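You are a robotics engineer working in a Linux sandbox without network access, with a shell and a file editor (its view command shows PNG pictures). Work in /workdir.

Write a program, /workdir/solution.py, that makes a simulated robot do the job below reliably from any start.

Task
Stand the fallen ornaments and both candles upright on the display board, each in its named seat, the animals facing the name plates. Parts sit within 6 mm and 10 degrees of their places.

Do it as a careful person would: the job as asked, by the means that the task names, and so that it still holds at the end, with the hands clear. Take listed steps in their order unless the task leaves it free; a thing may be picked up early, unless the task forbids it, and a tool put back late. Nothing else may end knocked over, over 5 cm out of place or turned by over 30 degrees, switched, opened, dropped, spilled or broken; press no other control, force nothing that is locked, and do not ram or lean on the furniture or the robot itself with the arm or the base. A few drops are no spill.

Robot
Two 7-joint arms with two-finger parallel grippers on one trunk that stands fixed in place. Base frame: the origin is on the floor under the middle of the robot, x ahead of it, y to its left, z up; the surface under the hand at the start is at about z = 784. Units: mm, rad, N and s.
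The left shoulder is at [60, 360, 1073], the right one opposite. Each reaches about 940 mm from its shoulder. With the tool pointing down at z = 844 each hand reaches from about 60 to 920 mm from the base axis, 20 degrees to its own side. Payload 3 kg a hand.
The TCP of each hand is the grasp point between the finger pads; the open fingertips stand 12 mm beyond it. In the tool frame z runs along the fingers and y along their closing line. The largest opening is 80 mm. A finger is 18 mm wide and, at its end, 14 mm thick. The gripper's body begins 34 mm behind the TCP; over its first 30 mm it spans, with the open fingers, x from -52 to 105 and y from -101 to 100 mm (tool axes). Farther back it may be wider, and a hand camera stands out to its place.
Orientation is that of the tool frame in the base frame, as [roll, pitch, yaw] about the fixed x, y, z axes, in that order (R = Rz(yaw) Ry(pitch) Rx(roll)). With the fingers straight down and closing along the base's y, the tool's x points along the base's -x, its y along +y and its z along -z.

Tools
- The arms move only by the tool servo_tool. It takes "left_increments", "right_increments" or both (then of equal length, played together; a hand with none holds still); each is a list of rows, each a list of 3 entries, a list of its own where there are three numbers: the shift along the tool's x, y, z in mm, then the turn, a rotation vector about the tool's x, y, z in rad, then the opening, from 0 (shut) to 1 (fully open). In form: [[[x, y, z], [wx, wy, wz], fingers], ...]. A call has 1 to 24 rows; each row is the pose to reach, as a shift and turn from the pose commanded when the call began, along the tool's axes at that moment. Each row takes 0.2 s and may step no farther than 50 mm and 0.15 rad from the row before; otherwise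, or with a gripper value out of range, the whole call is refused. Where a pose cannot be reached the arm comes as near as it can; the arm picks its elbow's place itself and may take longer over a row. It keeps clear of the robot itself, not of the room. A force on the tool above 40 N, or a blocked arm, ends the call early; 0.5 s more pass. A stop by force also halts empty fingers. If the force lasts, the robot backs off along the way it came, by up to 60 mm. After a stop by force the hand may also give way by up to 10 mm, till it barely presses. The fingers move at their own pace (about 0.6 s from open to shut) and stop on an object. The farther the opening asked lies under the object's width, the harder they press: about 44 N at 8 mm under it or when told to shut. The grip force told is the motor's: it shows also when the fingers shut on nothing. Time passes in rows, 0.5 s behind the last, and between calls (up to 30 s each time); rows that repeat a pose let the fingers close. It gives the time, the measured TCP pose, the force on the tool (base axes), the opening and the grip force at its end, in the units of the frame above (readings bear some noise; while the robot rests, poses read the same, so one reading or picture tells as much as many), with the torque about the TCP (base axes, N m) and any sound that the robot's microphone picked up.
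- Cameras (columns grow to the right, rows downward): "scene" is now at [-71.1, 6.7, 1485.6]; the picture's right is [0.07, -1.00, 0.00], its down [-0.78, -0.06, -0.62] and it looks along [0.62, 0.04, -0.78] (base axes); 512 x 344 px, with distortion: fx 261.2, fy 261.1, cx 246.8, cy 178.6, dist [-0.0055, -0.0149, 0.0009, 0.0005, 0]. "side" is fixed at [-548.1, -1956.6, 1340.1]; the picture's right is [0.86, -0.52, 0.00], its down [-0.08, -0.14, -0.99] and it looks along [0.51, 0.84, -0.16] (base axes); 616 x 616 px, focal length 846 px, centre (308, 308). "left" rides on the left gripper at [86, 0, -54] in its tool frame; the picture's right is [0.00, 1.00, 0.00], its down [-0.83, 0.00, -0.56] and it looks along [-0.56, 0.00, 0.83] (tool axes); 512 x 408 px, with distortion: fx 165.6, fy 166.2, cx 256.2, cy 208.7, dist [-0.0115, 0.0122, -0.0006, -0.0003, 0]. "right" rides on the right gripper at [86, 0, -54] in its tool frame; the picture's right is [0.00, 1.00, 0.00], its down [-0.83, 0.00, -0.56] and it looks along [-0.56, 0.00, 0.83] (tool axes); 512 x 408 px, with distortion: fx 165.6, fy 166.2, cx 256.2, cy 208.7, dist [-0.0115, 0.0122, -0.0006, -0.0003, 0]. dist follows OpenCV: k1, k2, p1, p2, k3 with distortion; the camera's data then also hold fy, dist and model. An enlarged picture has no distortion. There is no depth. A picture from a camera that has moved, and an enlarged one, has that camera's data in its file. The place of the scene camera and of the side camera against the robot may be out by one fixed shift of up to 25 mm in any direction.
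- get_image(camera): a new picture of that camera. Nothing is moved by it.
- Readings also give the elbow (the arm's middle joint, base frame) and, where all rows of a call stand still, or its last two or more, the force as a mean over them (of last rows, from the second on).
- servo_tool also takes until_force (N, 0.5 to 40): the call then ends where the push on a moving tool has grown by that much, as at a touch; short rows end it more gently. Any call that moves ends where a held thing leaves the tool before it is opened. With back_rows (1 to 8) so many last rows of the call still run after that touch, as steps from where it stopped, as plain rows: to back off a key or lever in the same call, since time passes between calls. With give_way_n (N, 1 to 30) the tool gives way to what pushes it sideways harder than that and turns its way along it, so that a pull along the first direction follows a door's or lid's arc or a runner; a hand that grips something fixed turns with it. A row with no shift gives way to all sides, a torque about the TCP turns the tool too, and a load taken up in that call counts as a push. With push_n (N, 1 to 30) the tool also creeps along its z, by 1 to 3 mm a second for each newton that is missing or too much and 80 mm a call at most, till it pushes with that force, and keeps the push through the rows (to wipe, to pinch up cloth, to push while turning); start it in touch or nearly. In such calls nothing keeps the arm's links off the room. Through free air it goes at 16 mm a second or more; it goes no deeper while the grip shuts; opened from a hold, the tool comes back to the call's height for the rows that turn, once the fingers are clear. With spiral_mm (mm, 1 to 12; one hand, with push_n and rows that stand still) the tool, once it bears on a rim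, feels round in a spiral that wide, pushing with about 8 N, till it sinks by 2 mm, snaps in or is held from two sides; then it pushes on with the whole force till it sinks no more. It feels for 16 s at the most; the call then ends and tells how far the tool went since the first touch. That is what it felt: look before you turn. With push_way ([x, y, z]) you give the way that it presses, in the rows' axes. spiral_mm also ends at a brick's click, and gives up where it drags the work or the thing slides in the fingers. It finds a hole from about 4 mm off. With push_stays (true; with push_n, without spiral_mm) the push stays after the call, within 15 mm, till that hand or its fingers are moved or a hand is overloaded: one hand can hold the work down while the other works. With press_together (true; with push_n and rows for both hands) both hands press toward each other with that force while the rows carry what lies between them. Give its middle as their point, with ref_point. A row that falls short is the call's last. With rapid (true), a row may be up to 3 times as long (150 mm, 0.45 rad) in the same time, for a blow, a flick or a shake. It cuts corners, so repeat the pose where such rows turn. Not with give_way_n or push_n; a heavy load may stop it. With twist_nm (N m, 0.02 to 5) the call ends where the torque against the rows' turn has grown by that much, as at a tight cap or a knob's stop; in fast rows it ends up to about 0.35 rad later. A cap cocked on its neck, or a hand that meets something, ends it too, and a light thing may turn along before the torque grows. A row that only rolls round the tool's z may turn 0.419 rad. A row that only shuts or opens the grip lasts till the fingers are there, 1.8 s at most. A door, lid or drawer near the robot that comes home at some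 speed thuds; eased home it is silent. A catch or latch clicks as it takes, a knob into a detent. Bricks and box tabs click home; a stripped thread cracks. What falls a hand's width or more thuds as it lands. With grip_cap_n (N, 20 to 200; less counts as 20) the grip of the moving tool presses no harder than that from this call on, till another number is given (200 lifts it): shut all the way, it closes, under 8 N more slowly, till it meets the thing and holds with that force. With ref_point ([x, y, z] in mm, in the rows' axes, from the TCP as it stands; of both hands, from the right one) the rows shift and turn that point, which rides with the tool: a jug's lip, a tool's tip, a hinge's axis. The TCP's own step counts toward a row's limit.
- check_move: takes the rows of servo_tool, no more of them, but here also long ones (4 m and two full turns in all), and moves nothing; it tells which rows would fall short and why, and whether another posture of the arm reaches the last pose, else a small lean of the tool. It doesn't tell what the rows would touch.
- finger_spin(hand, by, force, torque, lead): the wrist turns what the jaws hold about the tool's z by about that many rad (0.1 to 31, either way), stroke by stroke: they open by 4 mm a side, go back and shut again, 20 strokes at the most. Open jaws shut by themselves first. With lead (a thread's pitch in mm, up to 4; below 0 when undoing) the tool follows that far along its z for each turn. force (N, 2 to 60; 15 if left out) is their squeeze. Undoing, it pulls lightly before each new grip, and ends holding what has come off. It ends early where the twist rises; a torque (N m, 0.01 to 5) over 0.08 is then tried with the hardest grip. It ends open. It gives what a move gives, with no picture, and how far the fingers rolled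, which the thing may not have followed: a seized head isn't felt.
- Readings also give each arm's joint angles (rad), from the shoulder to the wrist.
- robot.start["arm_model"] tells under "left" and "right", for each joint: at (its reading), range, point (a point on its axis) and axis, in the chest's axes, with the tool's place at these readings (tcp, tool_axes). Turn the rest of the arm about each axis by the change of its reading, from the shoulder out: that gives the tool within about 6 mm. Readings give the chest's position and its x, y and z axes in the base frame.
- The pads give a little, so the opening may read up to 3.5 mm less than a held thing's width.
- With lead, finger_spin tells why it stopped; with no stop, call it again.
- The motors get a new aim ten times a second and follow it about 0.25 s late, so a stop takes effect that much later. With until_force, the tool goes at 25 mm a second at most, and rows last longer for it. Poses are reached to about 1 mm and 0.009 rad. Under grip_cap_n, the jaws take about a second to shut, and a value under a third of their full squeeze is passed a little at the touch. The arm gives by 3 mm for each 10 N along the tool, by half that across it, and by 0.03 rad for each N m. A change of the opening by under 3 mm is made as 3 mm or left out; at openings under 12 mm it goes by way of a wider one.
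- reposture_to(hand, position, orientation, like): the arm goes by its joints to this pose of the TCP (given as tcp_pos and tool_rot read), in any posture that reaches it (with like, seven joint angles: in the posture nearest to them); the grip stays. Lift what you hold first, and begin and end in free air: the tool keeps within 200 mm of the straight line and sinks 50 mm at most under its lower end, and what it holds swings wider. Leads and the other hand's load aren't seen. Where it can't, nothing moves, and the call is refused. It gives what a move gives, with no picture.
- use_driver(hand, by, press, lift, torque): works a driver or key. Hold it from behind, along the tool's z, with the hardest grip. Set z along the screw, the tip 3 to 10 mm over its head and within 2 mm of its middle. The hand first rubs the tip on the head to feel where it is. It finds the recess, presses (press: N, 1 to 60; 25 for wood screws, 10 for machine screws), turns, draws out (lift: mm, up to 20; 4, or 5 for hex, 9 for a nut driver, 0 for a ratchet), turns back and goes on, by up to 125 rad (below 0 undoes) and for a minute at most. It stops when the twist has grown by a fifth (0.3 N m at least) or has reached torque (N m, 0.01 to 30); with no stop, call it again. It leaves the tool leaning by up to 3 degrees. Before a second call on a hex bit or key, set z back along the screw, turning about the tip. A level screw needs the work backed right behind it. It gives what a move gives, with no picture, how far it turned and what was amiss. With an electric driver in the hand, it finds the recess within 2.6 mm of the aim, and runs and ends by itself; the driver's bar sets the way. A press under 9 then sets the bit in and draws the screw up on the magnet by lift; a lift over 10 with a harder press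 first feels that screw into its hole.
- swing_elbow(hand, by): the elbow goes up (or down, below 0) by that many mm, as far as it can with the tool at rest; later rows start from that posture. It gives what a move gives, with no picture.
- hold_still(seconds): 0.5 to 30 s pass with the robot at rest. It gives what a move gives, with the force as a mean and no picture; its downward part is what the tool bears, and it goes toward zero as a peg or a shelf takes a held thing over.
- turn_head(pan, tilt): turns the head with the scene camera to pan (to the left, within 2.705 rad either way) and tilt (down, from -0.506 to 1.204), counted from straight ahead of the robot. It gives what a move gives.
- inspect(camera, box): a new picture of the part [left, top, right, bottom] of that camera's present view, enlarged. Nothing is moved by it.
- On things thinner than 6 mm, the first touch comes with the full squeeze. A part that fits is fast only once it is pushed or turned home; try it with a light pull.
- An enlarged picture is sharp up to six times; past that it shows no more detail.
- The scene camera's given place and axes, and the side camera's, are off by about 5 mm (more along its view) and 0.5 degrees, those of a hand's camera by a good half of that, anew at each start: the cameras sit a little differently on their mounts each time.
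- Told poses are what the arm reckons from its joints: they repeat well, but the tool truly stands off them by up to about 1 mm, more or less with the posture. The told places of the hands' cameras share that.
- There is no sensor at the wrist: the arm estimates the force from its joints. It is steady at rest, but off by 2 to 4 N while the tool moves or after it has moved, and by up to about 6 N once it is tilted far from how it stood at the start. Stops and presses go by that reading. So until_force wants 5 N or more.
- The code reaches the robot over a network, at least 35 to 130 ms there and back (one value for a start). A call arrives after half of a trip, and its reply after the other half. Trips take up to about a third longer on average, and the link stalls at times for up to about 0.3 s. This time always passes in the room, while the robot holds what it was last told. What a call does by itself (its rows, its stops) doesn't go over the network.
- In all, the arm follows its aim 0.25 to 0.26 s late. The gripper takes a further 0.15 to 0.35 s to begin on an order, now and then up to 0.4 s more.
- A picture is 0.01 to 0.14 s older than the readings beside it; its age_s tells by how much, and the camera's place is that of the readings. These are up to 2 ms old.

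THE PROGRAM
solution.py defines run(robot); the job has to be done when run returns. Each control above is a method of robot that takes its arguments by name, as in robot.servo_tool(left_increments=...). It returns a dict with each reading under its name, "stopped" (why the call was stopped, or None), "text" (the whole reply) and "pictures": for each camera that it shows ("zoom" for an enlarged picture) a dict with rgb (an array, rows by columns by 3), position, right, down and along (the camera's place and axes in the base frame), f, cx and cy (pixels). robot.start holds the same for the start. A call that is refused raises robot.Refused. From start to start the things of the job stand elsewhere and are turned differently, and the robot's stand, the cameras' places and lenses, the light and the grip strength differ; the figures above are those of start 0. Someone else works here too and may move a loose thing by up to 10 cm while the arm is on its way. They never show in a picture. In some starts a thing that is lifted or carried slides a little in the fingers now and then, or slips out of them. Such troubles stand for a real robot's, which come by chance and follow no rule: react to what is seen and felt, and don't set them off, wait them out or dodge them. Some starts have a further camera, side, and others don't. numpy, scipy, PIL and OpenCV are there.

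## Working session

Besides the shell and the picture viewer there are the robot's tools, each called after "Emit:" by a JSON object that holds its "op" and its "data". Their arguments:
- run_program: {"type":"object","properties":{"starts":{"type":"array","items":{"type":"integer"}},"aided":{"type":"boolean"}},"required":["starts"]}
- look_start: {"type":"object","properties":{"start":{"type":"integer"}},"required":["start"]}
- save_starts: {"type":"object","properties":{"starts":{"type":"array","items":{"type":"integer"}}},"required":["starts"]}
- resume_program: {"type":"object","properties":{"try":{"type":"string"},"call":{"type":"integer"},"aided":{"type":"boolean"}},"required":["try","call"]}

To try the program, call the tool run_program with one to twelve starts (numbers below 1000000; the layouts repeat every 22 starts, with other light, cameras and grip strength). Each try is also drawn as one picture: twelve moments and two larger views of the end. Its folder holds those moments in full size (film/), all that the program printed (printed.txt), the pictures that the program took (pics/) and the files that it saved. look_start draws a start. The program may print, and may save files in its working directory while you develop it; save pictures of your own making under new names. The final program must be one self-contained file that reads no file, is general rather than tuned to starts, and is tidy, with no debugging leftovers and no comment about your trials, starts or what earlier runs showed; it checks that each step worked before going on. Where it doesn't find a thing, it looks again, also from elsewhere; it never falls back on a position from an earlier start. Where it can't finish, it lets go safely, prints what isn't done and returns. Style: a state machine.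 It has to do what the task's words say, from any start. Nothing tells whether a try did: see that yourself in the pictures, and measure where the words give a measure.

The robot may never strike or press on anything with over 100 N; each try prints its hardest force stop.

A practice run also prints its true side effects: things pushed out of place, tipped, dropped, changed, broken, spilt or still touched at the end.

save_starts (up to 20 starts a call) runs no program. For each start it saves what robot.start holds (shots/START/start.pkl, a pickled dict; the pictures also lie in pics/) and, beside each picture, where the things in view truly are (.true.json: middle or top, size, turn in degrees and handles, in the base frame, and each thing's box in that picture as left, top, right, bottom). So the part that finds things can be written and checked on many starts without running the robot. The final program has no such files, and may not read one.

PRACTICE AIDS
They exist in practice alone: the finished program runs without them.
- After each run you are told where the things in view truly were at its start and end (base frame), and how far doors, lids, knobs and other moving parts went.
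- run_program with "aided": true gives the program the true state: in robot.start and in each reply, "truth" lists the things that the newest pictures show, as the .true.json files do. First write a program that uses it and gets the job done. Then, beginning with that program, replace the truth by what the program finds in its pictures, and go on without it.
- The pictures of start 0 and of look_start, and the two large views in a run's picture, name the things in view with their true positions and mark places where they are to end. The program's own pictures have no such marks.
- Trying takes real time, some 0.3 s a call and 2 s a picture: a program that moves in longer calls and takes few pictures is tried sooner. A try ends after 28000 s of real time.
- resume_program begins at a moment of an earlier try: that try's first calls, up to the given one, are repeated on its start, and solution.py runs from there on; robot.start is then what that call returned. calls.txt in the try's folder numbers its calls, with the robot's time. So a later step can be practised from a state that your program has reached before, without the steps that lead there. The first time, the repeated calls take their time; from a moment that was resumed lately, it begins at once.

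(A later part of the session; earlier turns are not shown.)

View /workdir/viz/m.png

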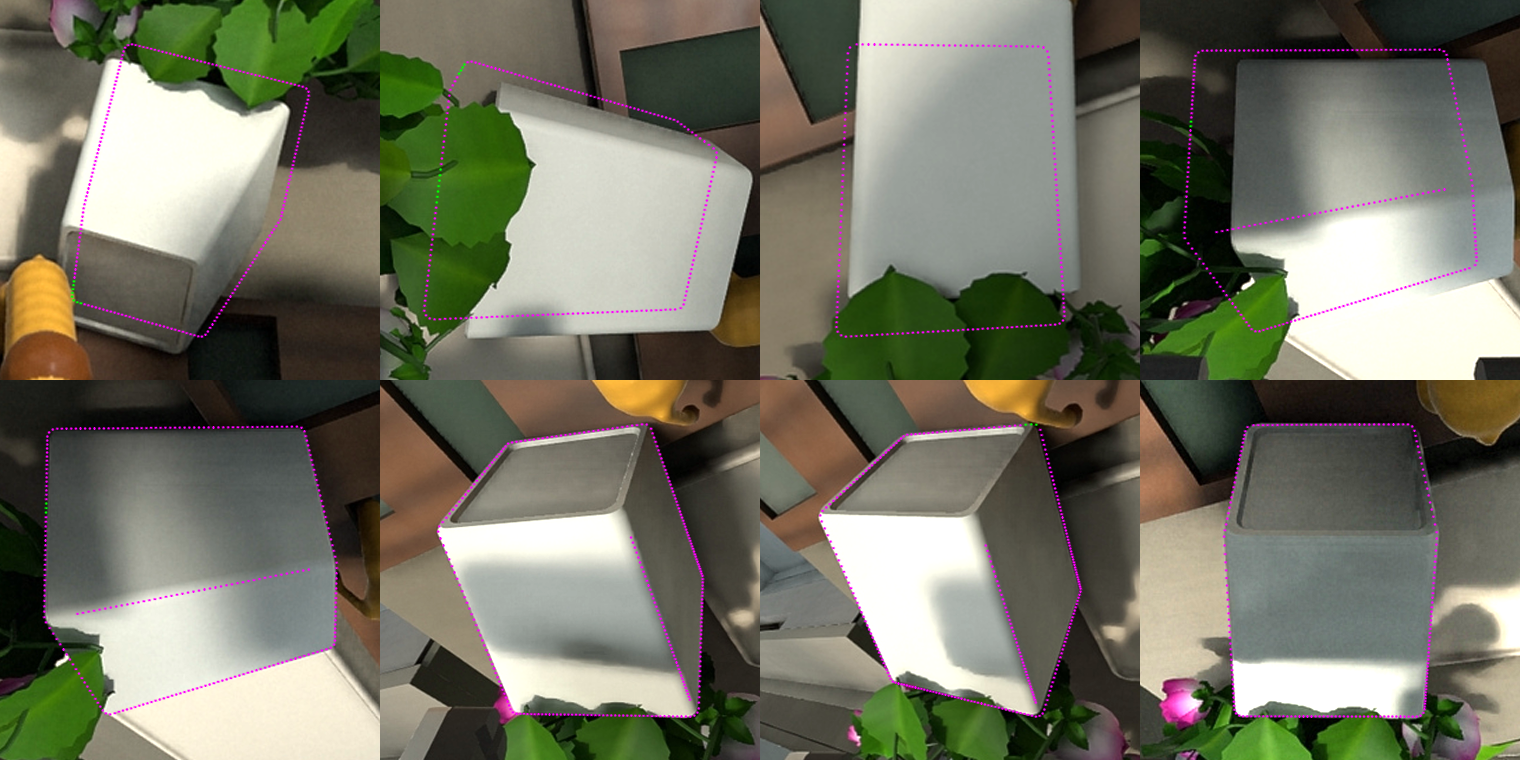

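```bash
cd /workdir && cat > /tmp/e2.py <<'EOF'
def trial(run,i0,idx,name='pot'):
    d=load_rec(run); c=cell_at(d,i0); t=[t for t in c.things if t.name==name][0]
    vs=[d['view'](i) for i in idx]
    for v in vs: v.camera.cell=c
    sh=t.shape; sc=c.screens(t); t0=time.process_time(); out=[]
    piv=pose(t.pose[:3,:3],t.centre)
    for lift in (0,12):
      for roll in (0,25,-25):
        for slide in (0,-14,14,-28,28):
            g=shifted(piv@pose(turn(Z,roll),Z*slide)@inverse(piv)@t.pose,Z*lift)
            f=fit(sh,g,vs,np.array([30,30,5,.1,.1,.5]),sc,WIDE_SEARCH)
            out.append((mean_agreement(sh,f,vs,sc),[round(agreement(sh,f,v,sc),2) for v in vs],(lift,roll,slide),apply(f,sh.centre).round(),f[:3,2].round(2),f[2,:2].round(2)))
    print(run,idx,t.centre.round(),time.process_time()-t0)
    for o in sorted(out,key=lambda o:-o[0])[:7]: print('  ',*o)
trial('031_start21',192,(193,192))
trial('031_start21',192,(192,))
trial('031_start21',192,(401,193,192))
trial('031_start21',411,(412,411))
trial('031_start21',417,(418,417))
trial('031_start21',424,(425,424))
trial('029_start13',193,(194,193))
EOF
tools/run.sh /tmp/e2.py
```

```text
031_start21 (193, 192) [ 608. -104.  818.] 3.418454157
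   0.7216495981988001 [0.84, 0.6] (12, 0, -28) [ 592. -102.  834.] [ 0.95 -0.31  0.01] [-1. -0.]
   0.7160055063878794 [0.84, 0.59] (12, 0, -14) [ 592. -102.  834.] [ 0.95 -0.31  0.01] [-1. -0.]
   0.6425446807806123 [0.81, 0.47] (0, 0, -14) [ 592. -102.  834.] [ 0.95 -0.32  0.06] [-1. -0.]
   0.5556149925792603 [0.73, 0.38] (12, 25, -14) [ 594. -102.  839.] [ 0.93 -0.35  0.14] [-0.98  0.17]
   0.49895102269030844 [0.76, 0.24] (12, 25, -28) [ 594. -101.  837.] [ 0.82 -0.44  0.37] [-0.9   0.22]
   0.4898768807858569 [0.45, 0.53] (12, 0, 0) [ 603. -106.  841.] [ 0.94 -0.23 -0.24] [-0.97 -0.01]
   0.4727552800172313 [0.54, 0.4] (0, 25, -14) [ 593. -102.  836.] [ 0.93 -0.33  0.18] [-0.97  0.18]
031_start21 (192,) [ 608. -104.  818.] 1.7125225420000003
   0.8185501241498299 [0.82] (12, 0, 0) [ 594. -102.  830.] [ 0.94 -0.32  0.1 ] [-0.99 -0.02]
   0.8091995759545267 [0.81] (12, 0, -14) [ 595. -102.  829.] [ 0.94 -0.32  0.09] [-1.   -0.02]
   0.7925755881711238 [0.79] (12, 0, -28) [ 596. -102.  828.] [ 0.94 -0.33  0.09] [-1.   -0.02]
   0.7716637280288767 [0.77] (0, 0, 14) [ 604. -104.  821.] [ 0.94 -0.33  0.1 ] [-0.99 -0.03]
   0.7556972633344619 [0.76] (0, 0, 0) [ 605. -104.  820.] [ 0.94 -0.33  0.1 ] [-0.99 -0.03]
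   0.722394807208299 [0.72] (0, 0, -14) [ 606. -104.  819.] [ 0.94 -0.33  0.1 ] [-0.99 -0.03]
   0.7037503403959608 [0.7] (0, -25, 0) [ 609. -105.  817.] [ 0.94 -0.33  0.1 ] [-0.99 -0.06]
031_start21 (401, 193, 192) [ 608. -104.  818.] 5.204656991000001
   0.7543338740489318 [0.83, 0.81, 0.63] (0, 0, -14) [ 591. -101.  831.] [ 0.95 -0.31  0.  ] [-1.   -0.01]
   0.7541314819416612 [0.81, 0.81, 0.64] (12, 0, -14) [ 591. -101.  831.] [ 0.95 -0.31 -0.  ] [-1.   -0.01]
   0.6940881708731858 [0.77, 0.77, 0.54] (0, 0, -28) [ 591. -101.  830.] [ 0.95 -0.31 -0.  ] [-1.   -0.01]
   0.6431702392564601 [0.65, 0.75, 0.53] (12, 0, -28) [ 590. -101.  830.] [ 0.95 -0.31  0.  ] [-1.   -0.01]
   0.535721295981587 [0.66, 0.38, 0.56] (0, 0, 0) [ 596. -103.  834.] [ 0.94 -0.27 -0.19] [-0.98 -0.03]
   0.4707941562434033 [0.59, 0.39, 0.44] (0, 25, 0) [ 606. -100.  825.] [ 0.95 -0.28 -0.11] [-0.88  0.47]
   0.4442624886998839 [0.62, 0.4, 0.31] (0, 25, -28) [590. -94. 824.] [ 0.96 -0.29 -0.02] [-0.93  0.38]
031_start21 (412, 411) [ 608. -104.  818.] 2.506592421999999
   0.5980292898645003 [0.85, 0.35] (12, -25, -14) [ 593. -100.  831.] [ 0.95 -0.31  0.05] [-1.   -0.01]
   0.597671844223449 [0.84, 0.36] (12, 0, -14) [ 593. -100.  831.] [ 0.95 -0.31  0.05] [-1.   -0.01]
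   0.5803249628660239 [0.83, 0.33] (0, 0, -14) [ 593. -100.  831.] [ 0.95 -0.31  0.05] [-1.   -0.01]
   0.4819191988898513 [0.49, 0.48] (12, 25, 0) [ 597. -110.  834.] [ 0.98 -0.2  -0.05] [-0.91  0.4 ]
   0.47792528711856275 [0.51, 0.45] (12, 25, -28) [586. -97. 826.] [ 0.94 -0.33  0.04] [-0.9   0.44]
   0.43867252067708135 [0.4, 0.48] (0, 25, 0) [608. -94. 812.] [ 0.94 -0.34  0.05] [-0.87  0.49]
   0.41184168243184993 [0.53, 0.3] (0, 25, -28) [ 582. -104.  830.] [ 0.92 -0.38  0.09] [-0.83  0.56]
031_start21 (418, 417) [ 610. -107.  818.] 2.8004535739999987
   0.5968667690239207 [0.85, 0.34] (12, 0, -14) [ 595. -103.  831.] [ 0.95 -0.31  0.05] [-1.   -0.01]
   0.5857671940433875 [0.84, 0.33] (12, -25, -14) [ 595. -103.  831.] [ 0.95 -0.31  0.04] [-1.   -0.02]
   0.5851792688440318 [0.85, 0.32] (0, 0, -14) [ 595. -103.  831.] [ 0.95 -0.31  0.05] [-1.   -0.01]
   0.42434512608105 [0.56, 0.29] (0, 25, -28) [ 584. -106.  831.] [ 0.91 -0.4   0.08] [-0.82  0.56]
   0.4227074238912896 [0.62, 0.22] (12, 0, 0) [ 603. -115.  838.] [ 0.95 -0.32  0.06] [-1. -0.]
   0.40825412475807044 [0.57, 0.24] (12, 0, -28) [595. -95. 826.] [ 0.89 -0.45  0.12] [-0.99  0.04]
   0.40053722276943005 [0.55, 0.25] (12, 25, -14) [ 595. -103.  829.] [ 0.94 -0.34  0.08] [-0.95  0.3 ]
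031_start21 (425, 424) [ 618. -113.  818.] 2.2317810589999993
   0.6711835857889312 [0.82, 0.52] (12, -25, -14) [ 602. -109.  831.] [ 0.95 -0.31  0.05] [-1.   -0.01]
   0.6643260725294243 [0.83, 0.5] (12, 0, -14) [ 602. -109.  830.] [ 0.95 -0.31  0.05] [-1.  0.]
   0.6484875286530478 [0.83, 0.47] (0, 0, -14) [ 602. -109.  830.] [ 0.95 -0.31  0.05] [-1.  0.]
   0.4641963652145835 [0.4, 0.53] (0, 25, 14) [ 635. -112.  814.] [ 0.97 -0.22 -0.03] [-0.92  0.4 ]
   0.4125595444883181 [0.61, 0.21] (12, 0, 0) [ 610. -120.  836.] [ 0.95 -0.32  0.07] [-1.    0.01]
   0.39230346500847574 [0.56, 0.23] (0, 25, -14) [ 600. -112.  830.] [ 0.95 -0.31  0.03] [-0.9   0.43]
   0.386121097757007 [0.53, 0.24] (12, 25, -14) [ 603. -109.  828.] [ 0.94 -0.33  0.07] [-0.96  0.29]
029_start13 (194, 193) [ 621. -379.  818.] 2.2154531000000013
   0.6918478150319571 [0.88, 0.5] (0, 0, -14) [ 607. -371.  832.] [ 0.94 -0.35  0.04] [-1.   -0.01]
   0.6871196280044927 [0.88, 0.5] (0, -25, -14) [ 607. -371.  832.] [ 0.94 -0.35  0.03] [-1.   -0.01]
   0.662204258178531 [0.88, 0.45] (12, 0, -14) [ 607. -371.  832.] [ 0.94 -0.35  0.03] [-1.   -0.01]
   0.6564007191575141 [0.76, 0.55] (12, -25, -14) [ 607. -370.  830.] [ 0.94 -0.35  0.02] [-1.   -0.03]
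   0.6544984961777052 [0.88, 0.43] (0, 0, -28) [ 607. -371.  833.] [ 0.94 -0.34 -0.  ] [-1.   -0.01]
   0.6443333777364302 [0.68, 0.61] (12, 0, -28) [ 599. -367.  827.] [ 0.94 -0.34  0.01] [-1.   -0.01]
   0.4650165036167071 [0.42, 0.51] (0, 25, 28) [ 642. -384.  818.] [ 0.95 -0.19 -0.25] [-0.91  0.33]
```

```bash
cd /workdir && cat > /tmp/e4.py <<'EOF'
from scipy.spatial import ConvexHull
sh=SHAPES['pot']
dirs=unit(np.random.default_rng(0).normal(size=(200,3)))
for shrink in (4,10):
    P=np.vstack([sh.spheres[:,:3]]+[b[:3]+dirs*(b[3]-shrink) for b in sh.foliage])
    for com in ((-3,-2,50),(-10,-6,80),(-15,-10,110)):
        com=np.array(com,float); res={}
        for az in range(0,360,15):
          for el in (50,80,110):
            n=np.array([math.sin(el*DEG)*math.cos(az*DEG),math.sin(el*DEG)*math.sin(az*DEG),-math.cos(el*DEG)])
            h=lambda n:((P-com)@n).max()
            st=0.05
            rng=np.random.default_rng(1)
            for it in range(400):
                m=unit(n+rng.normal(size=3)*st)
                if h(m)<h(n): n=m
                if it%80==79: st/=2
            key=tuple((n*5).round().astype(int)); res.setdefault(key,[]).append(n)
        print(shrink,com,[(len(v),round(math.degrees(math.acos(-v[0][2]))),round(math.degrees(math.atan2(v[0][1],v[0][0])))) for k,v in res.items()])
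EOF
tools/run.sh /tmp/e4.py; grep -n -i "leaf\|leaves\|foliage" notes* NOTES* 2>/dev/null | head; python3 - <<'EOF'
import json
for t in json.load(open('/workdir/shots/0/pics/000_scene.true.json'))['things']:
    if 'pot' in t['name']: print(t)
EOF
```

```text
4 [-3. -2. 50.] [(20, 82, 0), (1, 79, 31), (12, 64, 90), (3, 75, 65), (3, 64, 119), (3, 52, 163), (1, 55, 157), (10, 47, 180), (1, 49, -147), (13, 54, -90), (1, 63, -69), (2, 67, -57), (1, 80, -14), (1, 73, -40)]
4 [-10.  -6.  80.] [(19, 82, 0), (1, 80, 28), (4, 75, 65), (6, 64, 90), (8, 64, 125), (1, 63, 105), (4, 56, 155), (7, 47, -180), (4, 48, -155), (8, 55, -90), (3, 59, -82), (2, 67, -55), (1, 70, -47), (2, 66, -58), (1, 77, -32), (1, 80, -14)]
4 [-15. -10. 110.] [(16, 83, -1), (1, 81, 11), (2, 80, 28), (5, 75, 65), (1, 71, 73), (1, 64, 90), (13, 64, 125), (5, 56, 155), (3, 47, -180), (1, 50, 167), (1, 47, -167), (5, 50, -145), (7, 59, -82), (1, 64, -65), (2, 61, -76), (3, 68, -54), (1, 72, -43), (1, 78, -28), (1, 76, -33), (2, 81, -8)]
10 [-3. -2. 50.] [(21, 83, 0), (13, 66, 90), (3, 76, 68), (1, 66, 101), (2, 57, 156), (1, 66, 113), (11, 48, -180), (1, 54, 164), (1, 50, -155), (13, 56, -90), (2, 64, -71), (1, 82, -8), (1, 74, -42), (1, 70, -51)]
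10 [-10.  -6.  80.] [(18, 83, 0), (2, 81, 29), (4, 76, 68), (6, 66, 90), (1, 73, 74), (8, 66, 125), (4, 58, 155), (2, 55, 160), (5, 48, -180), (4, 51, -147), (11, 56, -90), (3, 69, -55), (2, 80, -22), (2, 72, -46)]
10 [-15. -10. 110.] [(17, 84, 0), (1, 80, 32), (5, 76, 68), (1, 81, 26), (1, 72, 75), (2, 66, 90), (11, 67, 125), (6, 58, 155), (5, 48, 180), (4, 51, -147), (3, 60, -83), (9, 63, -76), (2, 71, -50), (2, 77, -34), (1, 73, -44), (2, 82, -13)]
{'name': 'artificial flower pot', 'centre': [763.0, -325.0, 877.0], 'size': [278.0, 215.0, 326.0], 'yaw': -104.0, 'tilt': 84, 'foot_top_z': [752.0, 1001.0], 'box': [306, 79, 392, 157]}
```

```bash
cd /workdir && sed -n 1,40p src/10_geometry.py && grep -n "def ball_gaps" -A14 src/10_geometry.py && sed -n 1,50p src/52_board.py && cat src/36_room.py && cat tools/sub.py
```

```text
"""Stands the fallen ornaments and both candles in their named seats on the display board.

The cameras are first set true on the board. Each thing is then found by fitting a model of its form
to the pictures, gripped where there is room, turned upright (by way of the table or the other hand
where one grip cannot do it), lowered into its seat by sight and touch, and checked there.

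Units are mm, N and s; angles are in degrees, save for joints and twists (rad). A pose is a 4 x 4 matrix.
"""
import functools
import itertools
import math

import cv2
import numpy as np
from scipy import ndimage
from scipy.sparse.csgraph import dijkstra
from scipy.spatial.distance import cdist
from scipy.spatial.transform import Rotation


class Trouble(Exception):
    """A step did not work; the state machine recovers and looks again."""


class Refusal(Trouble):
    """The robot would not do a call, and nothing has moved."""


# ------------------------------------------------------------------ geometry

DEG = math.pi / 180
X, Y, Z = np.eye(3)
HANDS = ("left", "right")
NOTHING = np.array([(0, 0, -1e4, 0)])       # one ball (x, y, z, radius) far from everything


def unit(v):
    v = np.asarray(v, float)
    return v / np.linalg.norm(v, axis=-1, keepdims=True)

171:def ball_gaps(moving, fixed):
172-    """Least gap between each set of moving balls (n, k, 4) and the fixed balls (m, 4)."""
173-    flat = moving.reshape(-1, 4)
174-    gaps = (cdist(flat[:, :3], fixed[:, :3]) - fixed[:, 3]).min(1) - flat[:, 3]
175-    return gaps.reshape(moving.shape[:2]).min(1)


# --------------------------------------------------------- finding the board

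WOOD_RISES, LIGHT_FALLS = np.array([0, 2.0, 0]), np.array([-0.6, 0, 0])


def border(centre, half, is_round=False):
    """Points on the border of a rectangle or circle of the board, with their outward normals."""
    if is_round:
        angles = np.arange(40) * math.pi / 20
        normals = np.column_stack([np.cos(angles), np.sin(angles), 0 * angles])
        return centre + normals * half[0], normals
    sides = [(normal, along * t) for normal, along in ((X, Y), (-X, Y), (Y, X), (-Y, X)) for t in np.linspace(-0.84, 0.84, 11)]
    normals, spread = np.array(sides).transpose(1, 0, 2)
    return centre + (normals + spread) * (*half, 0), normals


def board_edges(board, eye, seats=SEATS):
    """Borders of the name plates and of the felt that shows in the seats: points, normals and kinds of edge."""
    points, normals, kinds = [], [], []
    for seat in seats:
        rim, outward = border(seat.centre, seat.half, seat.round)
        wall_shows = ((apply(inverse(board), eye) - rim) * outward).sum(1) < 0
        plate, around = border(np.array([PLATE_X, seat.centre[1], PLATE_Z]), PLATE_HALF)
        points += [rim - np.outer(wall_shows, Z * FELT_DEPTH), plate]
        normals += [outward, around]
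        kinds += [WOOD_RISES] * len(rim) + [LIGHT_FALLS] * len(plate)
    points, normals = apply(board, np.vstack(points)), np.vstack(normals) @ board[:3, :3].T
    return points, unit(np.cross(np.cross(Z, normals), eye - points)), np.array(kinds)


def match_board(view, near, reach, yaws, cell_size, screens=()):
    """The board's frame where its drawing fits the picture best, and the correlation there."""
    def grid(half):
        x, y = np.meshgrid(*[np.arange(-n, n + 1) * cell_size for n in (half // cell_size)], indexing="ij")
        return np.dstack([x, y, 0 * x])

    drawn = grid(BOARD_HALF + 14)
    drawing = np.zeros(drawn.shape[:2] + (2,), np.float32)
    drawing[(np.abs(drawn[..., :2]) < BOARD_HALF).all(2)] = (0.4, 0.2)
    for seat in SEATS:
        offset = (drawn - seat.centre)[..., :2] / seat.half
        drawing[np.linalg.norm(offset, 2 if seat.round else np.inf, axis=2) < 1] = (-0.2, 0)
        drawing[(np.abs(drawn[..., :2] - (PLATE_X, seat.centre[1])) < PLATE_HALF).all(2)] = (0.1, 0.35)
    ground, best = grid(BOARD_HALF + 14 + reach), (-1, None)
    for yaw in yaws:
        frame = near @ pose(turn(Z, yaw))
        points = apply(frame, ground.reshape(-1, 3)).reshape(ground.shape)
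        seen = (view.sees(points, screens) if screens else view.inside(points)).astype(np.float32)


# ---------------------------------------------- the board and the room round it
# Places are in the board's frame: origin in the middle of its top, x away from the name plates.
# The room's frame is the board's as it is first found.

TABLE_HEIGHT = 784.0
BOARD_HALF = np.array([65.0, 340.0])
BOARD_THICKNESS = 17.0
POCKET_DEPTH, FELT_DEPTH = 6.0, 3.2
PLATE_X, PLATE_Z, PLATE_HALF = -51.5, 1.0, np.array([9.45, 34.4])
SEAT_X = 11.0
TABLE_TOP = (((-340, -380), (417, 385)), ((-340, 0), (-20, 520)))
FURNITURE = (
    ((-333, -369, -800), (417, 1200, -BOARD_THICKNESS)),                      # table
    ((412, -1500, -800), (700, 1500, 1500)),                                  # wall
    ((-28, 377, -20), (417, 513, 1500)),                                      # pillar
    ((-90, 505, -20), (417, 1200, 1500)),                                     # other people's things
    ((200, -1500, -800), (417, -495, -40)),                                   # dresser
    ((355, -1500, -40), (417, -495, 1500)),                                   # mirror
    ((220, -1500, 140), (417, -510, 1500)))                                   # curtain
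BOARD_BOX = ((*-BOARD_HALF, -BOARD_THICKNESS), (*BOARD_HALF, 0))
BEHIND_BOARD = ((70, -480, -20), (417, 385, 205))
FRESHENER = Shape.strung(np.array([0, 0, 20, 46]), np.array([0, 0, 185, 46]))
ROBOT_STAND = ((-400, -500, 0), (170, 500, 742))                              # in the base frame


class Seat:
    def __init__(self, name, y, length, width):
        self.name, self.centre, self.half = name, np.array([SEAT_X, y, 0.0]), np.array([length, width]) / 2
        self.round = name == "candle"

    def poses(self, board):
        """The ways in which its thing may stand in it; an animal has one, facing the name plate."""
        folds = SHAPES[self.name].folds
        return np.array([board @ pose(turn(Z, 180 + 360 * k / folds), self.centre - Z * POCKET_DEPTH) for k in range(folds)])


SEATS = [Seat("spray", 289.6, 38.7, 38.7), Seat("panda", 206.7, 54.6, 36.2), Seat("rhino", 123.8, 57.6, 39.2),
         Seat("candle", 40.8, 53.1, 53.1), Seat("candle", -42.2, 53.1, 53.1), Seat("lion", -123.3, 57.1, 31.2),
         Seat("tiger", -200.4, 87.9, 33.2), Seat("pot", -295.6, 59.5, 59.5)]

# The pot comes last, because its flowers overhang the seats beside it.
ORDER = ("panda", "rhino", "lion", "spray", "candle", "candle", "tiger", "pot")
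def sub(f,a,b,n=1):
    f='/workdir/'+f; s=open(f).read(); assert s.count(a)>=1,(f,a); open(f,'w').write(s.replace(a,b) if n==0 else s.replace(a,b,n))
def between(f,a,b,new):
    f='/workdir/'+f; s=open(f).read(); i=s.index(a); j=s.index(b,i) if b else len(s); open(f,'w').write(s[:i]+new+s[j:])
```

```bash
cd /workdir && PYTHONPATH=tools python3 - <<'EOF'
from sub import *
sub('src/10_geometry.py','import functools\n','import collections\nimport functools\n')
sub('src/60_cell.py','''        self.picks = self.shifts = self.setbacks = 0
        self.failed_grips = []
''','''        self.picks, self.setbacks, self.failed_grips = collections.Counter(), 0, []
''')
sub('src/60_cell.py','''    def screens(self, without=None):''','''    def room_wanted(self, things):
        """Balls where these things lie and over their free seats."""
        over_seats = np.array([(*(seat.centre + Z * 30), 35) for thing in things for seat in self.free_seats(thing)])
        return np.vstack([NOTHING, move_balls(self.board, over_seats.reshape(-1, 4)), *(thing.balls for thing in things)])

    def screens(self, without=None):''')
sub('src/80_skills.py','    thing.picks += 1\n','    thing.picks[reach.purpose] += 1\n')
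sub('src/70_plans.py','"lay": 14.0, "shift": 0.0}','"lay": 14.0, "clear": 0.0, "shift": 0.0}\nPOT_ROOM, AMPLE_POT_ROOM = 40.0, 130.0')
sub('src/70_plans.py','''    return plan_lowering(hand, thing, grasp, places, costs + drop / 3, 35)
''','''    if shape.leafy:
        wanted_room = cell.room_wanted([other for other in cell.placed(thing) if not other.seat])
        costs += np.maximum(0, AMPLE_POT_ROOM + 20 - ball_gaps(move_balls(places, shape.balls), wanted_room)) / 30
    return plan_lowering(hand, thing, grasp, places, costs + drop / 3, 35)
''')
sub('src/70_plans.py','''    if purpose == "lay":
        return plan_laying''','''    if purpose in ("lay", "clear"):
        return plan_laying''')
sub('src/70_plans.py','''to seat the thing, stand it up, pass it on, lay it aside or shift it."""''','''to seat the thing, stand it up, pass it on, or just to move it."""''')
between('src/90_job.py','MOST_TROUBLES, MOST_PICKS','\n\nclass Job','''MOST_TROUBLES, MOST_PICKS, MOST_REPLANS = 60, 18, 4
LAY_AFTER, ABANDON_AFTER = 4, 8       # troubles with one load
WAYS_TO_SEAT, LAY, CLEAR, SHIFT = ("seat", "stand", "pass"), ("lay",), ("clear",), ("shift",)
''')
between('src/90_job.py','    def agenda(self):','    def count_replan','''    def agenda(self):
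        """What to try next, the best first: things, each with the purposes to pick it up for.

        A round says how often a thing may have been moved for a purpose that does not end in its seat.
        """
        able = [thing for thing in sorted(self.cell.placed(), key=lambda thing: thing.setbacks // 4)
                if thing.setbacks < MOST_SETBACKS and thing.picks.total() < MOST_PICKS]
        small, pots = ([thing for thing in able if thing.shape.leafy == leafy and not thing.seat] for leafy in (False, True))
        crowding_pots = [pot for pot in pots if any(ball_gaps(thing.balls[None], pot.balls)[0] < POT_ROOM for thing in small)]
        hindering = [pot for pot in able if pot.shape.leafy
                     and ball_gaps(pot.balls[None], self.cell.room_wanted(small))[0] < AMPLE_POT_ROOM]
        rounds = ((crowding_pots, SHIFT, 1), (small, WAYS_TO_SEAT, 2), ([pot for pot in hindering if pot in pots], SHIFT, 3),
                  (small, LAY, 1), (small, SHIFT, 1), (hindering, CLEAR, 2), (small, WAYS_TO_SEAT, 5), (small, LAY, 5),
                  (small, SHIFT, 3), (pots, WAYS_TO_SEAT, 5), (pots, LAY, 5))
        tries = [(thing, tuple(one for one in purposes if one in ("seat", "pass") or thing.picks[one] < most))
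                 for things, purposes, most in rounds for thing in things]
        return [(thing, purposes) for thing, purposes in dict.fromkeys(tries) if purposes]

    def choose(self):
        looks = {}
        for self.thing, self.purposes in self.agenda():
            self.views = looks[self.thing] = looks.get(self.thing) or examine(self.cell, self.thing)
            if not self.thing.seat and check_seat(self.cell, self.thing, self.views):
                return self.survey
            self.reach, self.replans = plan_pick(self.cell, self.thing, self.purposes), 0
            if self.reach:
                return self.pick
        lost = [thing for thing in self.cell.things if thing.pose is None and thing.setbacks < MOST_SETBACKS]
        return self.survey if lost else self.finish

''')
sub('src/90_job.py','        self.thing.shifts += 1\n','')
sub('src/90_job.py','''        for purpose in dict.fromkeys((*suited, "seat", "lay") if self.load_troubles < LAY_AFTER else LAY):
''','''        only_lay = self.purposes == CLEAR or self.load_troubles >= LAY_AFTER
        for purpose in LAY if only_lay else dict.fromkeys((*suited, "seat", "lay")):
''')
# locate / examine
sub('src/66_search.py','''    if max(score for score, _ in found) < GOOD and not shape.leafy:
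''','''    if max(score for score, _ in found) < GOOD:
        toward_head = unit(cell.cameras["scene"].frame[:3, 3] - thing.centre)
        frames = [fit_resting(shape, shifted(thing.pose, toward_head * depth), views[:1], screens, WIDE_SEARCH) for depth in (18, 36, -18)]
        found += [(agreement(shape, frame, views[0], screens) - 0.1, frame) for frame in frames]
    if max(score for score, _ in found) < (SURE if shape.leafy else GOOD):
''')
between('src/66_search.py','def examine(',None,'''def examine(cell, thing):
    """Takes a close look at the thing with a hand's camera, and another if that leaves doubt. Returns the views."""
    shape = thing.shape
    cell.park_hands()
    views = [zoom_on(cell.cameras["scene"], shape, thing.pose)]
    hands = sorted(cell.hands.values(), key=lambda hand: np.linalg.norm(hand.arm.shoulder - thing.centre))
    for _ in range(2):
        eyes = [view.eye for view in views]
        reach = next(filter(None, (plan_look(hand, shape.landmarks(thing.pose), 200, eyes, thing) for hand in hands)), None)
        if reach:
            reach.hand.other.park()
            reach.enter()
            views.insert(0, zoom_on(cell.cameras[reach.hand.name], shape, thing.pose))
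        locate(cell, thing, views)
        if not reach or agreement(shape, thing.pose, views[0], cell.screens(thing)) > FAIR:
            break
    return views
''')
sub('src/54_finder.py','GOOD, SURE, DOUBTFUL = 0.7, 0.5, 0.42','GOOD, FAIR, SURE, DOUBTFUL = 0.7, 0.6, 0.5, 0.42')
sub('dev/play.py','t.picks+=1','t.picks[r.purpose]+=1')
sub('dev/play.py',"t.shifts+=1; ","")
EOF
grep -n "shifts\b" src/*.py dev/*.py | grep -v "70_plans" | head; (tools/run.sh dev/play.py 0 1 2 3 4 5 6 7 8 9 10 > /tmp/play_a.txt 2>&1 &) ; tools/run.sh dev/play.py 11 12 13 14 15 16 17 18 19 20 21 > /tmp/play_b.txt 2>&1; sleep 5; cat /tmp/play_a.txt /tmp/play_b.txt | grep -v " seat c\| pass c\| stand c" | cut -c1-120
```

```text
dev/only.py:7:def _agenda(s): return [(t,p) for t,p in _ag(s) if not ONLY or t.name in ONLY or (t.name=='pot' and p==SHIFT and t.shifts<1)]
dev/plan0.py:30:        if r.purpose=='shift': t.shifts+=1; s+=f' {(o.place-t.pose)[:3,3]}'
start 0 freshener False
   pot r shift c1.4 at[-9. 0. 70.] dir[0.9 0. 0.5] lean120/36 w72 [-15. -50. 0.] on1.2 0.8s
   -- candle ('seat', 'stand', 'pass')
   -- candle ('seat', 'stand', 'pass')
   -- candle ('seat', 'stand', 'pass')
   -- candle ('lay',)
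   candle l shift c5.8 at[-2. 7. 36.] dir[-0.3 0.8 0.6] lean124/42 w69 [-15. -60. 0.] on1.2 0.6s
undone []
start 1 freshener False
   -- rhino ('seat', 'stand', 'pass')
   -- rhino ('seat', 'stand', 'pass')
   -- rhino ('seat', 'stand', 'pass')
   -- rhino ('seat', 'stand', 'pass')
   -- candle ('seat', 'stand', 'pass')
   -- rhino ('seat', 'stand', 'pass')
   -- rhino ('seat', 'stand', 'pass')
   -- tiger ('seat', 'stand', 'pass')
   pot r shift c1.6 at[-9. 0. 70.] dir[0.9 0. 0.5] lean120/36 w72 [-15. -30. 0.] on1.2 0.9s
undone []
start 2 freshener False
   -- rhino ('seat', 'stand', 'pass')
   -- rhino ('seat', 'stand', 'pass')
   -- rhino ('seat', 'stand', 'pass')
   -- rhino ('seat', 'stand', 'pass')
   -- rhino ('seat', 'stand', 'pass')
   -- rhino ('seat', 'stand', 'pass')
   -- tiger ('seat', 'stand', 'pass')
   pot r shift c1.6 at[-9. 0. 70.] dir[0.9 0. 0.5] lean120/36 w72 [-15. -40. 0.] on1.2 0.9s
undone []
start 3 freshener False
   pot l shift c1.4 at[-9. 0. 70.] dir[0.9 0. 0.5] lean120/36 w72 [-15. -50. 0.] on1.2 0.4s
undone []
start 4 freshener False
   -- rhino ('seat', 'stand', 'pass')
   -- rhino ('seat', 'stand', 'pass')
   -- rhino ('seat', 'stand', 'pass')
   -- rhino ('seat', 'stand', 'pass')
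   -- rhino ('seat', 'stand', 'pass')
   -- rhino ('seat', 'stand', 'pass')
   -- rhino ('seat', 'stand', 'pass')
   pot r shift c4.7 at[-7. 0. 46.] dir[1. 0. 0.2] lean100/16 w66 [ -5. -60. 0.] on1.8 0.6s
undone []
start 5 freshener False
   -- rhino ('seat', 'stand', 'pass')
   -- rhino ('seat', 'stand', 'pass')
   -- rhino ('seat', 'stand', 'pass')
   -- rhino ('seat', 'stand', 'pass')
   -- candle ('seat', 'stand', 'pass')
   -- rhino ('seat', 'stand', 'pass')
   -- candle ('seat', 'stand', 'pass')
   -- tiger ('seat', 'stand', 'pass')
   pot r shift c1.7 at[-9. 0. 70.] dir[0.9 0. 0.5] lean120/36 w72 [-15. -50. 0.] on1.3 1.0s
   -- candle ('seat', 'stand', 'pass')
   -- candle ('seat', 'stand', 'pass')
   -- candle ('lay',)
   candle l shift c3.2 at[-2. 12. 35.] dir[-0.2 0.9 0.3] lean107/22 w68 [-15. -30. 0.] on0.7 0.7s
undone []
start 6 freshener False
   -- rhino ('seat', 'stand', 'pass')
   -- rhino ('seat', 'stand', 'pass')
   -- rhino ('seat', 'stand', 'pass')
   -- rhino ('seat', 'stand', 'pass')
   -- rhino ('seat', 'stand', 'pass')
   -- rhino ('seat', 'stand', 'pass')
   -- tiger ('seat', 'stand', 'pass')
   pot r shift c1.6 at[-9. 0. 70.] dir[0.9 0. 0.5] lean120/36 w72 [-15. -40. 0.] on1.2 1.0s
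undone []
start 7 freshener False
   pot l shift c1.3 at[-9. 0. 70.] dir[0.9 0. 0.5] lean120/36 w72 [-15. -50. 0.] on1.2 0.5s
undone []
start 8 freshener False
   pot l shift c1.4 at[-9. 0. 70.] dir[0.9 0. 0.5] lean120/36 w72 [-15. -50. 0.] on1.2 0.6s
undone []
start 9 freshener False
   pot l shift c1.4 at[-9. 0. 70.] dir[0.9 0. 0.5] lean120/36 w72 [-15. -50. 0.] on1.3 0.6s
undone []
start 10 freshener False
   -- rhino ('seat', 'stand', 'pass')
   -- rhino ('seat', 'stand', 'pass')
   -- rhino ('seat', 'stand', 'pass')
   -- rhino ('seat', 'stand', 'pass')
   -- rhino ('seat', 'stand', 'pass')
   -- rhino ('seat', 'stand', 'pass')
   -- tiger ('seat', 'stand', 'pass')
   pot r shift c1.6 at[-9. 0. 70.] dir[0.9 0. 0.5] lean120/36 w72 [-15. -40. 0.] on1.2 1.2s
undone []
start 11 freshener False
   pot l shift c1.4 at[-9. 0. 70.] dir[0.9 0. 0.5] lean120/36 w72 [-15. -50. 0.] on1.2 0.8s
undone []
start 12 freshener True
   pot r shift c1.3 at[-9. 0. 70.] dir[0.9 0. 0.5] lean120/36 w72 [-15. -40. 0.] on1.2 0.4s
   -- tiger ('seat', 'stand', 'pass')
   pot r shift c2.1 at[-9. 0. 70.] dir[0.9 0. 0.5] lean120/36 w72 [ -5. -30. 0.] on2.4 2.0s
   -- tiger ('seat', 'stand', 'pass')
   -- pot ('shift',)
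   tiger r lay c18.3 at[ 5. -9. 37.] dir[-0.2 -1. 0. ] lean90/16 w28 on0.9 4.1s
   -- pot ('seat', 'stand', 'pass')
   pot r lay c15.3 at[-9. 0. 70.] dir[0.9 0. 0.5] lean120/36 w72 on0.7 3.6s
undone []
start 13 freshener True
   -- tiger ('seat', 'stand', 'pass')
   pot r shift c1.3 at[-9. 0. 70.] dir[0.9 0. 0.5] lean120/36 w72 [-15. -30. 0.] on1.1 1.0s
   -- tiger ('seat', 'stand', 'pass')
   pot r shift c1.7 at[-9. 0. 70.] dir[0.9 0. 0.5] lean120/36 w72 [ -5. -30. 0.] on1.7 1.1s
   -- tiger ('seat', 'stand', 'pass')
   -- pot ('shift',)
   tiger r lay c18.0 at[ 5. -9. 37.] dir[-0.2 -1. 0. ] lean90/16 w28 on1.2 3.7s
   -- pot ('seat', 'stand', 'pass')
   pot r lay c15.3 at[-9. 0. 70.] dir[0.9 0. 0.5] lean120/36 w72 on0.7 2.6s
undone []
start 14 freshener False
   pot l shift c1.3 at[-9. 0. 70.] dir[0.9 0. 0.5] lean120/36 w72 [-15. -50. 0.] on1.1 0.4s
undone []
start 15 freshener False
   -- rhino ('seat', 'stand', 'pass')
   -- rhino ('seat', 'stand', 'pass')
   -- rhino ('seat', 'stand', 'pass')
   -- rhino ('seat', 'stand', 'pass')
   -- rhino ('seat', 'stand', 'pass')
   -- rhino ('seat', 'stand', 'pass')
   -- rhino ('seat', 'stand', 'pass')
   pot r shift c4.7 at[-7. 0. 46.] dir[1. 0. 0.2] lean100/16 w66 [ -5. -60. 0.] on1.8 0.8s
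undone []
start 16 freshener False
   pot l shift c1.4 at[-9. 0. 70.] dir[0.9 0. 0.5] lean120/36 w72 [-15. -50. 0.] on1.3 0.6s
undone []
start 17 freshener False
   pot l shift c1.3 at[-9. 0. 70.] dir[0.9 0. 0.5] lean120/36 w72 [-15. -50. 0.] on1.2 0.6s
   -- candle ('seat', 'stand', 'pass')
undone []
start 18 freshener False
   pot l shift c1.4 at[-9. 0. 70.] dir[0.9 0. 0.5] lean120/36 w72 [-15. -40. 0.] on1.2 0.5s
   -- candle ('seat', 'stand', 'pass')
   -- candle ('seat', 'stand', 'pass')
   -- candle ('seat', 'stand', 'pass')
   -- candle ('lay',)
   candle l shift c5.6 at[-2. 7. 36.] dir[-0.3 0.8 0.6] lean124/42 w69 [-15. -40. 0.] on1.3 1.0s
undone []
start 19 freshener False
   -- rhino ('seat', 'stand', 'pass')
   -- rhino ('seat', 'stand', 'pass')
   -- rhino ('seat', 'stand', 'pass')
   -- rhino ('seat', 'stand', 'pass')
   -- rhino ('seat', 'stand', 'pass')
   -- rhino ('seat', 'stand', 'pass')
   -- tiger ('seat', 'stand', 'pass')
   pot l shift c1.4 at[-9. 0. 70.] dir[0.9 0. 0.5] lean120/36 w72 [-15. -50. 0.] on1.1 0.8s
undone []
start 20 freshener False
   pot r shift c1.3 at[-9. 0. 70.] dir[0.9 0. 0.5] lean120/36 w72 [-15. -40. 0.] on1.2 0.4s
   -- tiger ('seat', 'stand', 'pass')
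   pot r shift c2.1 at[-9. 0. 70.] dir[0.9 0. 0.5] lean120/36 w72 [ -5. -30. 0.] on2.4 1.7s
   -- tiger ('seat', 'stand', 'pass')
   -- pot ('shift',)
   tiger r lay c17.8 at[ 5. -9. 37.] dir[-0.2 -1. 0. ] lean90/16 w28 on0.8 3.9s
   -- pot ('seat', 'stand', 'pass')
   pot r lay c15.3 at[-9. 0. 70.] dir[0.9 0. 0.5] lean120/36 w72 on0.7 3.1s
undone []
start 21 freshener False
   -- rhino ('seat', 'stand', 'pass')
   -- rhino ('seat', 'stand', 'pass')
   -- rhino ('seat', 'stand', 'pass')
   -- rhino ('seat', 'stand', 'pass')
   -- rhino ('seat', 'stand', 'pass')
   -- rhino ('seat', 'stand', 'pass')
   -- rhino ('seat', 'stand', 'pass')
   pot r shift c4.7 at[-7. 0. 46.] dir[1. 0. 0.2] lean100/16 w66 [ -5. -60. 0.] on1.8 0.7s
undone []
```

```bash
cd /workdir && cat dev/only.py dev/record.py tools/build.sh; ls dev
```

```text
# ---- experiment: only some things, by start number
import os
START=int(os.getcwd().split('start')[-1].split('_')[0])
ONLY=PLAN.get(START)
_ag=Job.agenda
def _agenda(s): return [(t,p) for t,p in _ag(s) if not ONLY or t.name in ONLY or (t.name=='pot' and p==SHIFT and t.shifts<1)]
Job.agenda=_agenda

import pickle,time
np.set_printoptions(precision=2,suppress=True,linewidth=200)
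def six(T): return np.r_[T[:3,3],Rotation.from_matrix(T[:3,:3]).as_euler('xyz',degrees=True)]
REC=[]; TAG=['']; LOG=open('log.txt','w')
def log(*a): print(*a,file=LOG,flush=True)
_vi=View.__init__
def _vinit(s,camera,picture,boxes,balls):
    _vi(s,camera,picture,boxes,balls); c=camera.cell; s.number=len(REC)
    REC.append(dict(picture={**{k:picture[k] for k in('position','right','down','along','f','cx','cy')},'jpg':cv2.imencode('.jpg',picture['rgb'],[cv2.IMWRITE_JPEG_QUALITY,97,cv2.IMWRITE_JPEG_SAMPLING_FACTOR,cv2.IMWRITE_JPEG_SAMPLING_FACTOR_444])[1]},cam=camera.name,boxes=boxes,balls=balls,tag=TAG[0],
      truth=c.readings.get('truth'),error=camera.error.copy(),cast=camera.cast.copy(),board=c.board,time=c.readings['time_s'],
      things=[(t.name,t.pose) for t in c.things],seats=[t.seat and SEATS.index(t.seat) for t in c.things],freshener=c.freshener,hands={n:(h.tool,h.width,h.joints,h.load and h.load.name,h.load and h.load_pose) for n,h in c.hands.items()}))
View.__init__=_vinit
def dump(c):
    pickle.dump(dict(views=REC,board=c.room,errors={n:k.error for n,k in c.cameras.items()},casts={n:k.cast for n,k in c.cameras.items()},
       start={k:v for k,v in c.robot.start.items() if k!='pictures'}),open('rec.pkl','wb'))
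#!/bin/bash
# usage: tools/build.sh [dev files] : solution.py from the modules and optional dev files
cat /workdir/src/*.py "$@" > /workdir/solution.py; python3 -m py_compile /workdir/solution.py && wc -l /workdir/solution.py
base.py
big.py
bundle.py
chain.py
collect.py
common.py
e1.py
e2.py
e3.py
e4.py
e5.py
e6.py
e7.py
e8.py
e9.py
ev1.py
f1.py
fake.py
full.py
groups.py
kin.py
minicell.py
offline.py
only.py
plan0.py
play.py
potfit.py
pv.py
record.py
resume.py
trace.py
turn.py
view.py
```

```bash
cd /workdir && PYTHONPATH=tools python3 - <<'EOF'
from sub import *
sub('src/35_shapes.py','''    (roll, pitch) at which it can lie; the sign is the colour that it is spotted by. A grip is a point,
    a closing line, the angles about that line to come from, and a cost. A disc (z, radius, up or down)
    is a pale round face. A crease is an edge that shows within the outline: its two ends, the faces
    that meet there and what kind of edge it is.
    """

    def __init__(self, parts, sign, rests, grips, rough_grips=(), folds=1, foliage=(), discs=(), creases=()):''',
'''    (roll, pitch) at which it can lie, leans those at which its foliage can prop it up. The sign is the
    colour that it is spotted by. A grip is a point, a closing line, the angles about that line to come
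    from, and a cost. A disc (z, radius, up or down) is a pale round face. A crease is an edge that shows
    within the outline: its two ends, the faces that meet there and what kind of edge it is.
    """

    def __init__(self, parts, sign, rests, grips, rough_grips=(), folds=1, foliage=(), leans=(), discs=(), creases=()):''')
sub('src/35_shapes.py','''        self.rests = [turn(Y, pitch) @ turn(X, roll) for roll, pitch in rests]
''','''        self.rests, self.leans = ([turn(Y, pitch) @ turn(X, roll) for roll, pitch in angles] for angles in (rests, leans))
''')
sub('src/35_shapes.py','''folds=4, creases=pot_creases(),
''','''folds=4, creases=pot_creases(),
        leans=((-65, 0), (-60, -31), (0, -48), (33, -40), (55, 0), (63, 27), (84, 0), (-84, 0), (0, -84)),
''')
sub('src/54_finder.py','def resting_guesses(view, shape, place, ground, screens):','def resting_guesses(view, shape, rests, place, ground, screens):')
sub('src/54_finder.py','              for rest in shape.rests\n','              for rest in rests\n')
between('src/66_search.py','    for guess in resting_guesses(','    return max(found','''    for rests, doubt in ((shape.rests, 0.0), (shape.leans, 0.05)):
        if not rests or max(score for score, _ in found) > GOOD:
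            break
        for guess in resting_guesses(view, shape, rests, place, cell.ground(place), screens):
            guess = shifted(guess, Z * (cell.ground(apply(guess, shape.centre)) - cell.ground(place)))
            for reaches in (NEAR_SEARCH, WIDE_SEARCH):
                frame = fit_resting(shape, guess, [view], screens, reaches)
                if all(np.linalg.norm(apply(frame, shape.centre) - other.centre) > 28 for other in cell.placed(thing)):
                    found.append((agreement(shape, frame, view, screens) - doubt, frame))
''')
EOF
cat > dev/drop.py <<'EOF'

# ---- experiment: let things fall at chosen moments
import os
START=int(os.getcwd().split('start')[-1].split('_')[0])
DROPS=list(PLAN.get(START,()))
def maybe_drop(hand,moment):
    if hand.load and (hand.load.name,moment) in DROPS:
        DROPS.remove((hand.load.name,moment)); log('   DROP',hand.load.name,moment,six(hand.load_pose).round())
        hand.open(80); hand.cell.call('hold_still',seconds=1.5); hand.shut(); hand.check({'stopped':None})
_tr=Hand.travel
def travel(s,goal,tool=None):
    state=TAG[0].split()[0]
    if s.load and (s.load.name,'mid '+state) in DROPS:
        s.withdraw(); way=[s.joints]+s.find_way(goal,s.cell.obstacles(s)); k=(len(way)-1)//2
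        for a,b in zip(way[:k],way[1:k+1]): s.hop(a,b)
        s.hop(way[k],(way[k]+way[k+1])/2); maybe_drop(s,'mid '+state)
    _tr(s,goal,tool); maybe_drop(s,state)
Hand.travel=travel
EOF
cat > /tmp/plan.py <<'EOF'

PLAN={22:[('pot','pass_on')],23:[('pot','mid pass_on')],24:[('pot','mid place')],25:[('pot','place')],26:[('pot','pass_on'),('tiger','place')],
27:[('pot','mid place'),('lion','place')],28:[('pot','mid pass_on'),('candle','place')],29:[('spray','place'),('tiger','mid place')],30:[('candle','mid place'),('rhino','place')],
31:[('panda','pass_on'),('candle','pass_on'),('pot','place')],32:[('tiger','mid pass_on'),('lion','mid pass_on'),('candle','mid pass_on')],33:[('pot','pass_on'),('spray','mid place')]}
EOF
tools/build.sh dev/record.py dev/trace.py /tmp/plan.py dev/drop.py
cat > /tmp/e5.py <<'EOF'
for run,i0,idx in (('031_start21',192,(193,192)),('031_start21',411,(412,411)),('031_start21',424,(425,424)),('029_start13',193,(194,193))):
    d=load_rec(run); c=cell_at(d,i0); t=[t for t in c.things if t.name=='pot'][0]
    c.cameras['scene'].mount=d['view'](idx[-1]).frame
    vs=[d['view'](i) for i in idx]
    for v in vs: v.camera.cell=c
    t0=time.process_time(); locate(c,t,vs); print(run,t.centre,[round(agreement(t.shape,t.pose,v,c.screens(t)),2) for v in vs],time.process_time()-t0)
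    t0=time.process_time(); s,f=identify(c,t,vs[-1],t.centre); print('  ident',s,apply(f,t.shape.centre),f[2,:3],time.process_time()-t0)
EOF
tools/run.sh /tmp/e5.py
```

```text
2620 /workdir/solution.py
031_start21 [ 591.4  -101.06  831.85] [0.84, 0.73] 0.3821626429999999
  ident 0.6089414292728774 [ 607.54 -104.66  817.98] [-0.04  0.99  0.1 ] 4.564050215
031_start21 [ 592.55 -100.21  831.17] [0.84, 0.36] 0.42658229900000055
  ident 0.6063279242223629 [ 607.6  -104.89  818.01] [-0.04  0.99  0.1 ] 4.380004070999999
031_start21 [ 602.44 -108.81  830.41] [0.83, 0.51] 0.33443014100000035
  ident 0.5857969291879159 [ 615.04 -112.69  818.25] [-0.03  0.99  0.11] 3.7415992539999987
029_start13 [ 607.05 -371.18  832.21] [0.88, 0.47] 0.3498910380000009
  ident 0.47034840562369795 [ 576.51 -340.85  830.15] [-1.    0.04  0.05] 3.828974123
```

```bash
cd /workdir && PYTHONPATH=tools python3 - <<'EOF'
from sub import *
sub('src/35_shapes.py',', (84, 0), (-84, 0), (0, -84)),','),')
sub('src/66_search.py','(shape.leans, 0.05)','(shape.leans, 0.08)')
EOF
tools/run.sh /tmp/e5.py; tools/build.sh dev/record.py dev/trace.py /tmp/plan.py dev/drop.py
```

```text
031_start21 [ 591.4  -101.06  831.85] [0.84, 0.73] 0.4027377419999999
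  ident 0.43639449862392987 [ 526.99 -166.61  830.74] [-0.97  0.04  0.22] 4.119584334000001
031_start21 [ 592.55 -100.21  831.17] [0.84, 0.36] 0.467425886
  ident 0.5069639445830424 [542.16 -95.51 829.92] [-1.    0.01  0.08] 4.349754805
031_start21 [ 602.44 -108.81  830.41] [0.83, 0.51] 0.4809816480000002
  ident 0.4304698659984171 [633.31 -24.69 817.68] [-0.99 -0.08  0.07] 4.491704515
029_start13 [ 607.05 -371.18  832.21] [0.88, 0.47] 0.45532364099999967
  ident 0.47034840562369795 [ 576.51 -340.85  830.15] [-1.    0.04  0.05] 4.542329938999998
2620 /workdir/solution.py
```

```bash
cd /workdir && tools/run.sh dev/view.py 031_start21 186:pot 187:pot 188:pot 189:pot 190:pot 191:pot 192:pot 193:pot && python3 -c "
import pickle" && tools/run.sh /dev/stdin <<'EOF'
print(SHAPES['pot'].radius,SHAPES['pot'].sign_centre,SHAPES['pot'].centre)
EOF
```

```text
65.35334727464233 [-32.97 -29.19 213.31] [ 0.   0.  40.8]
```

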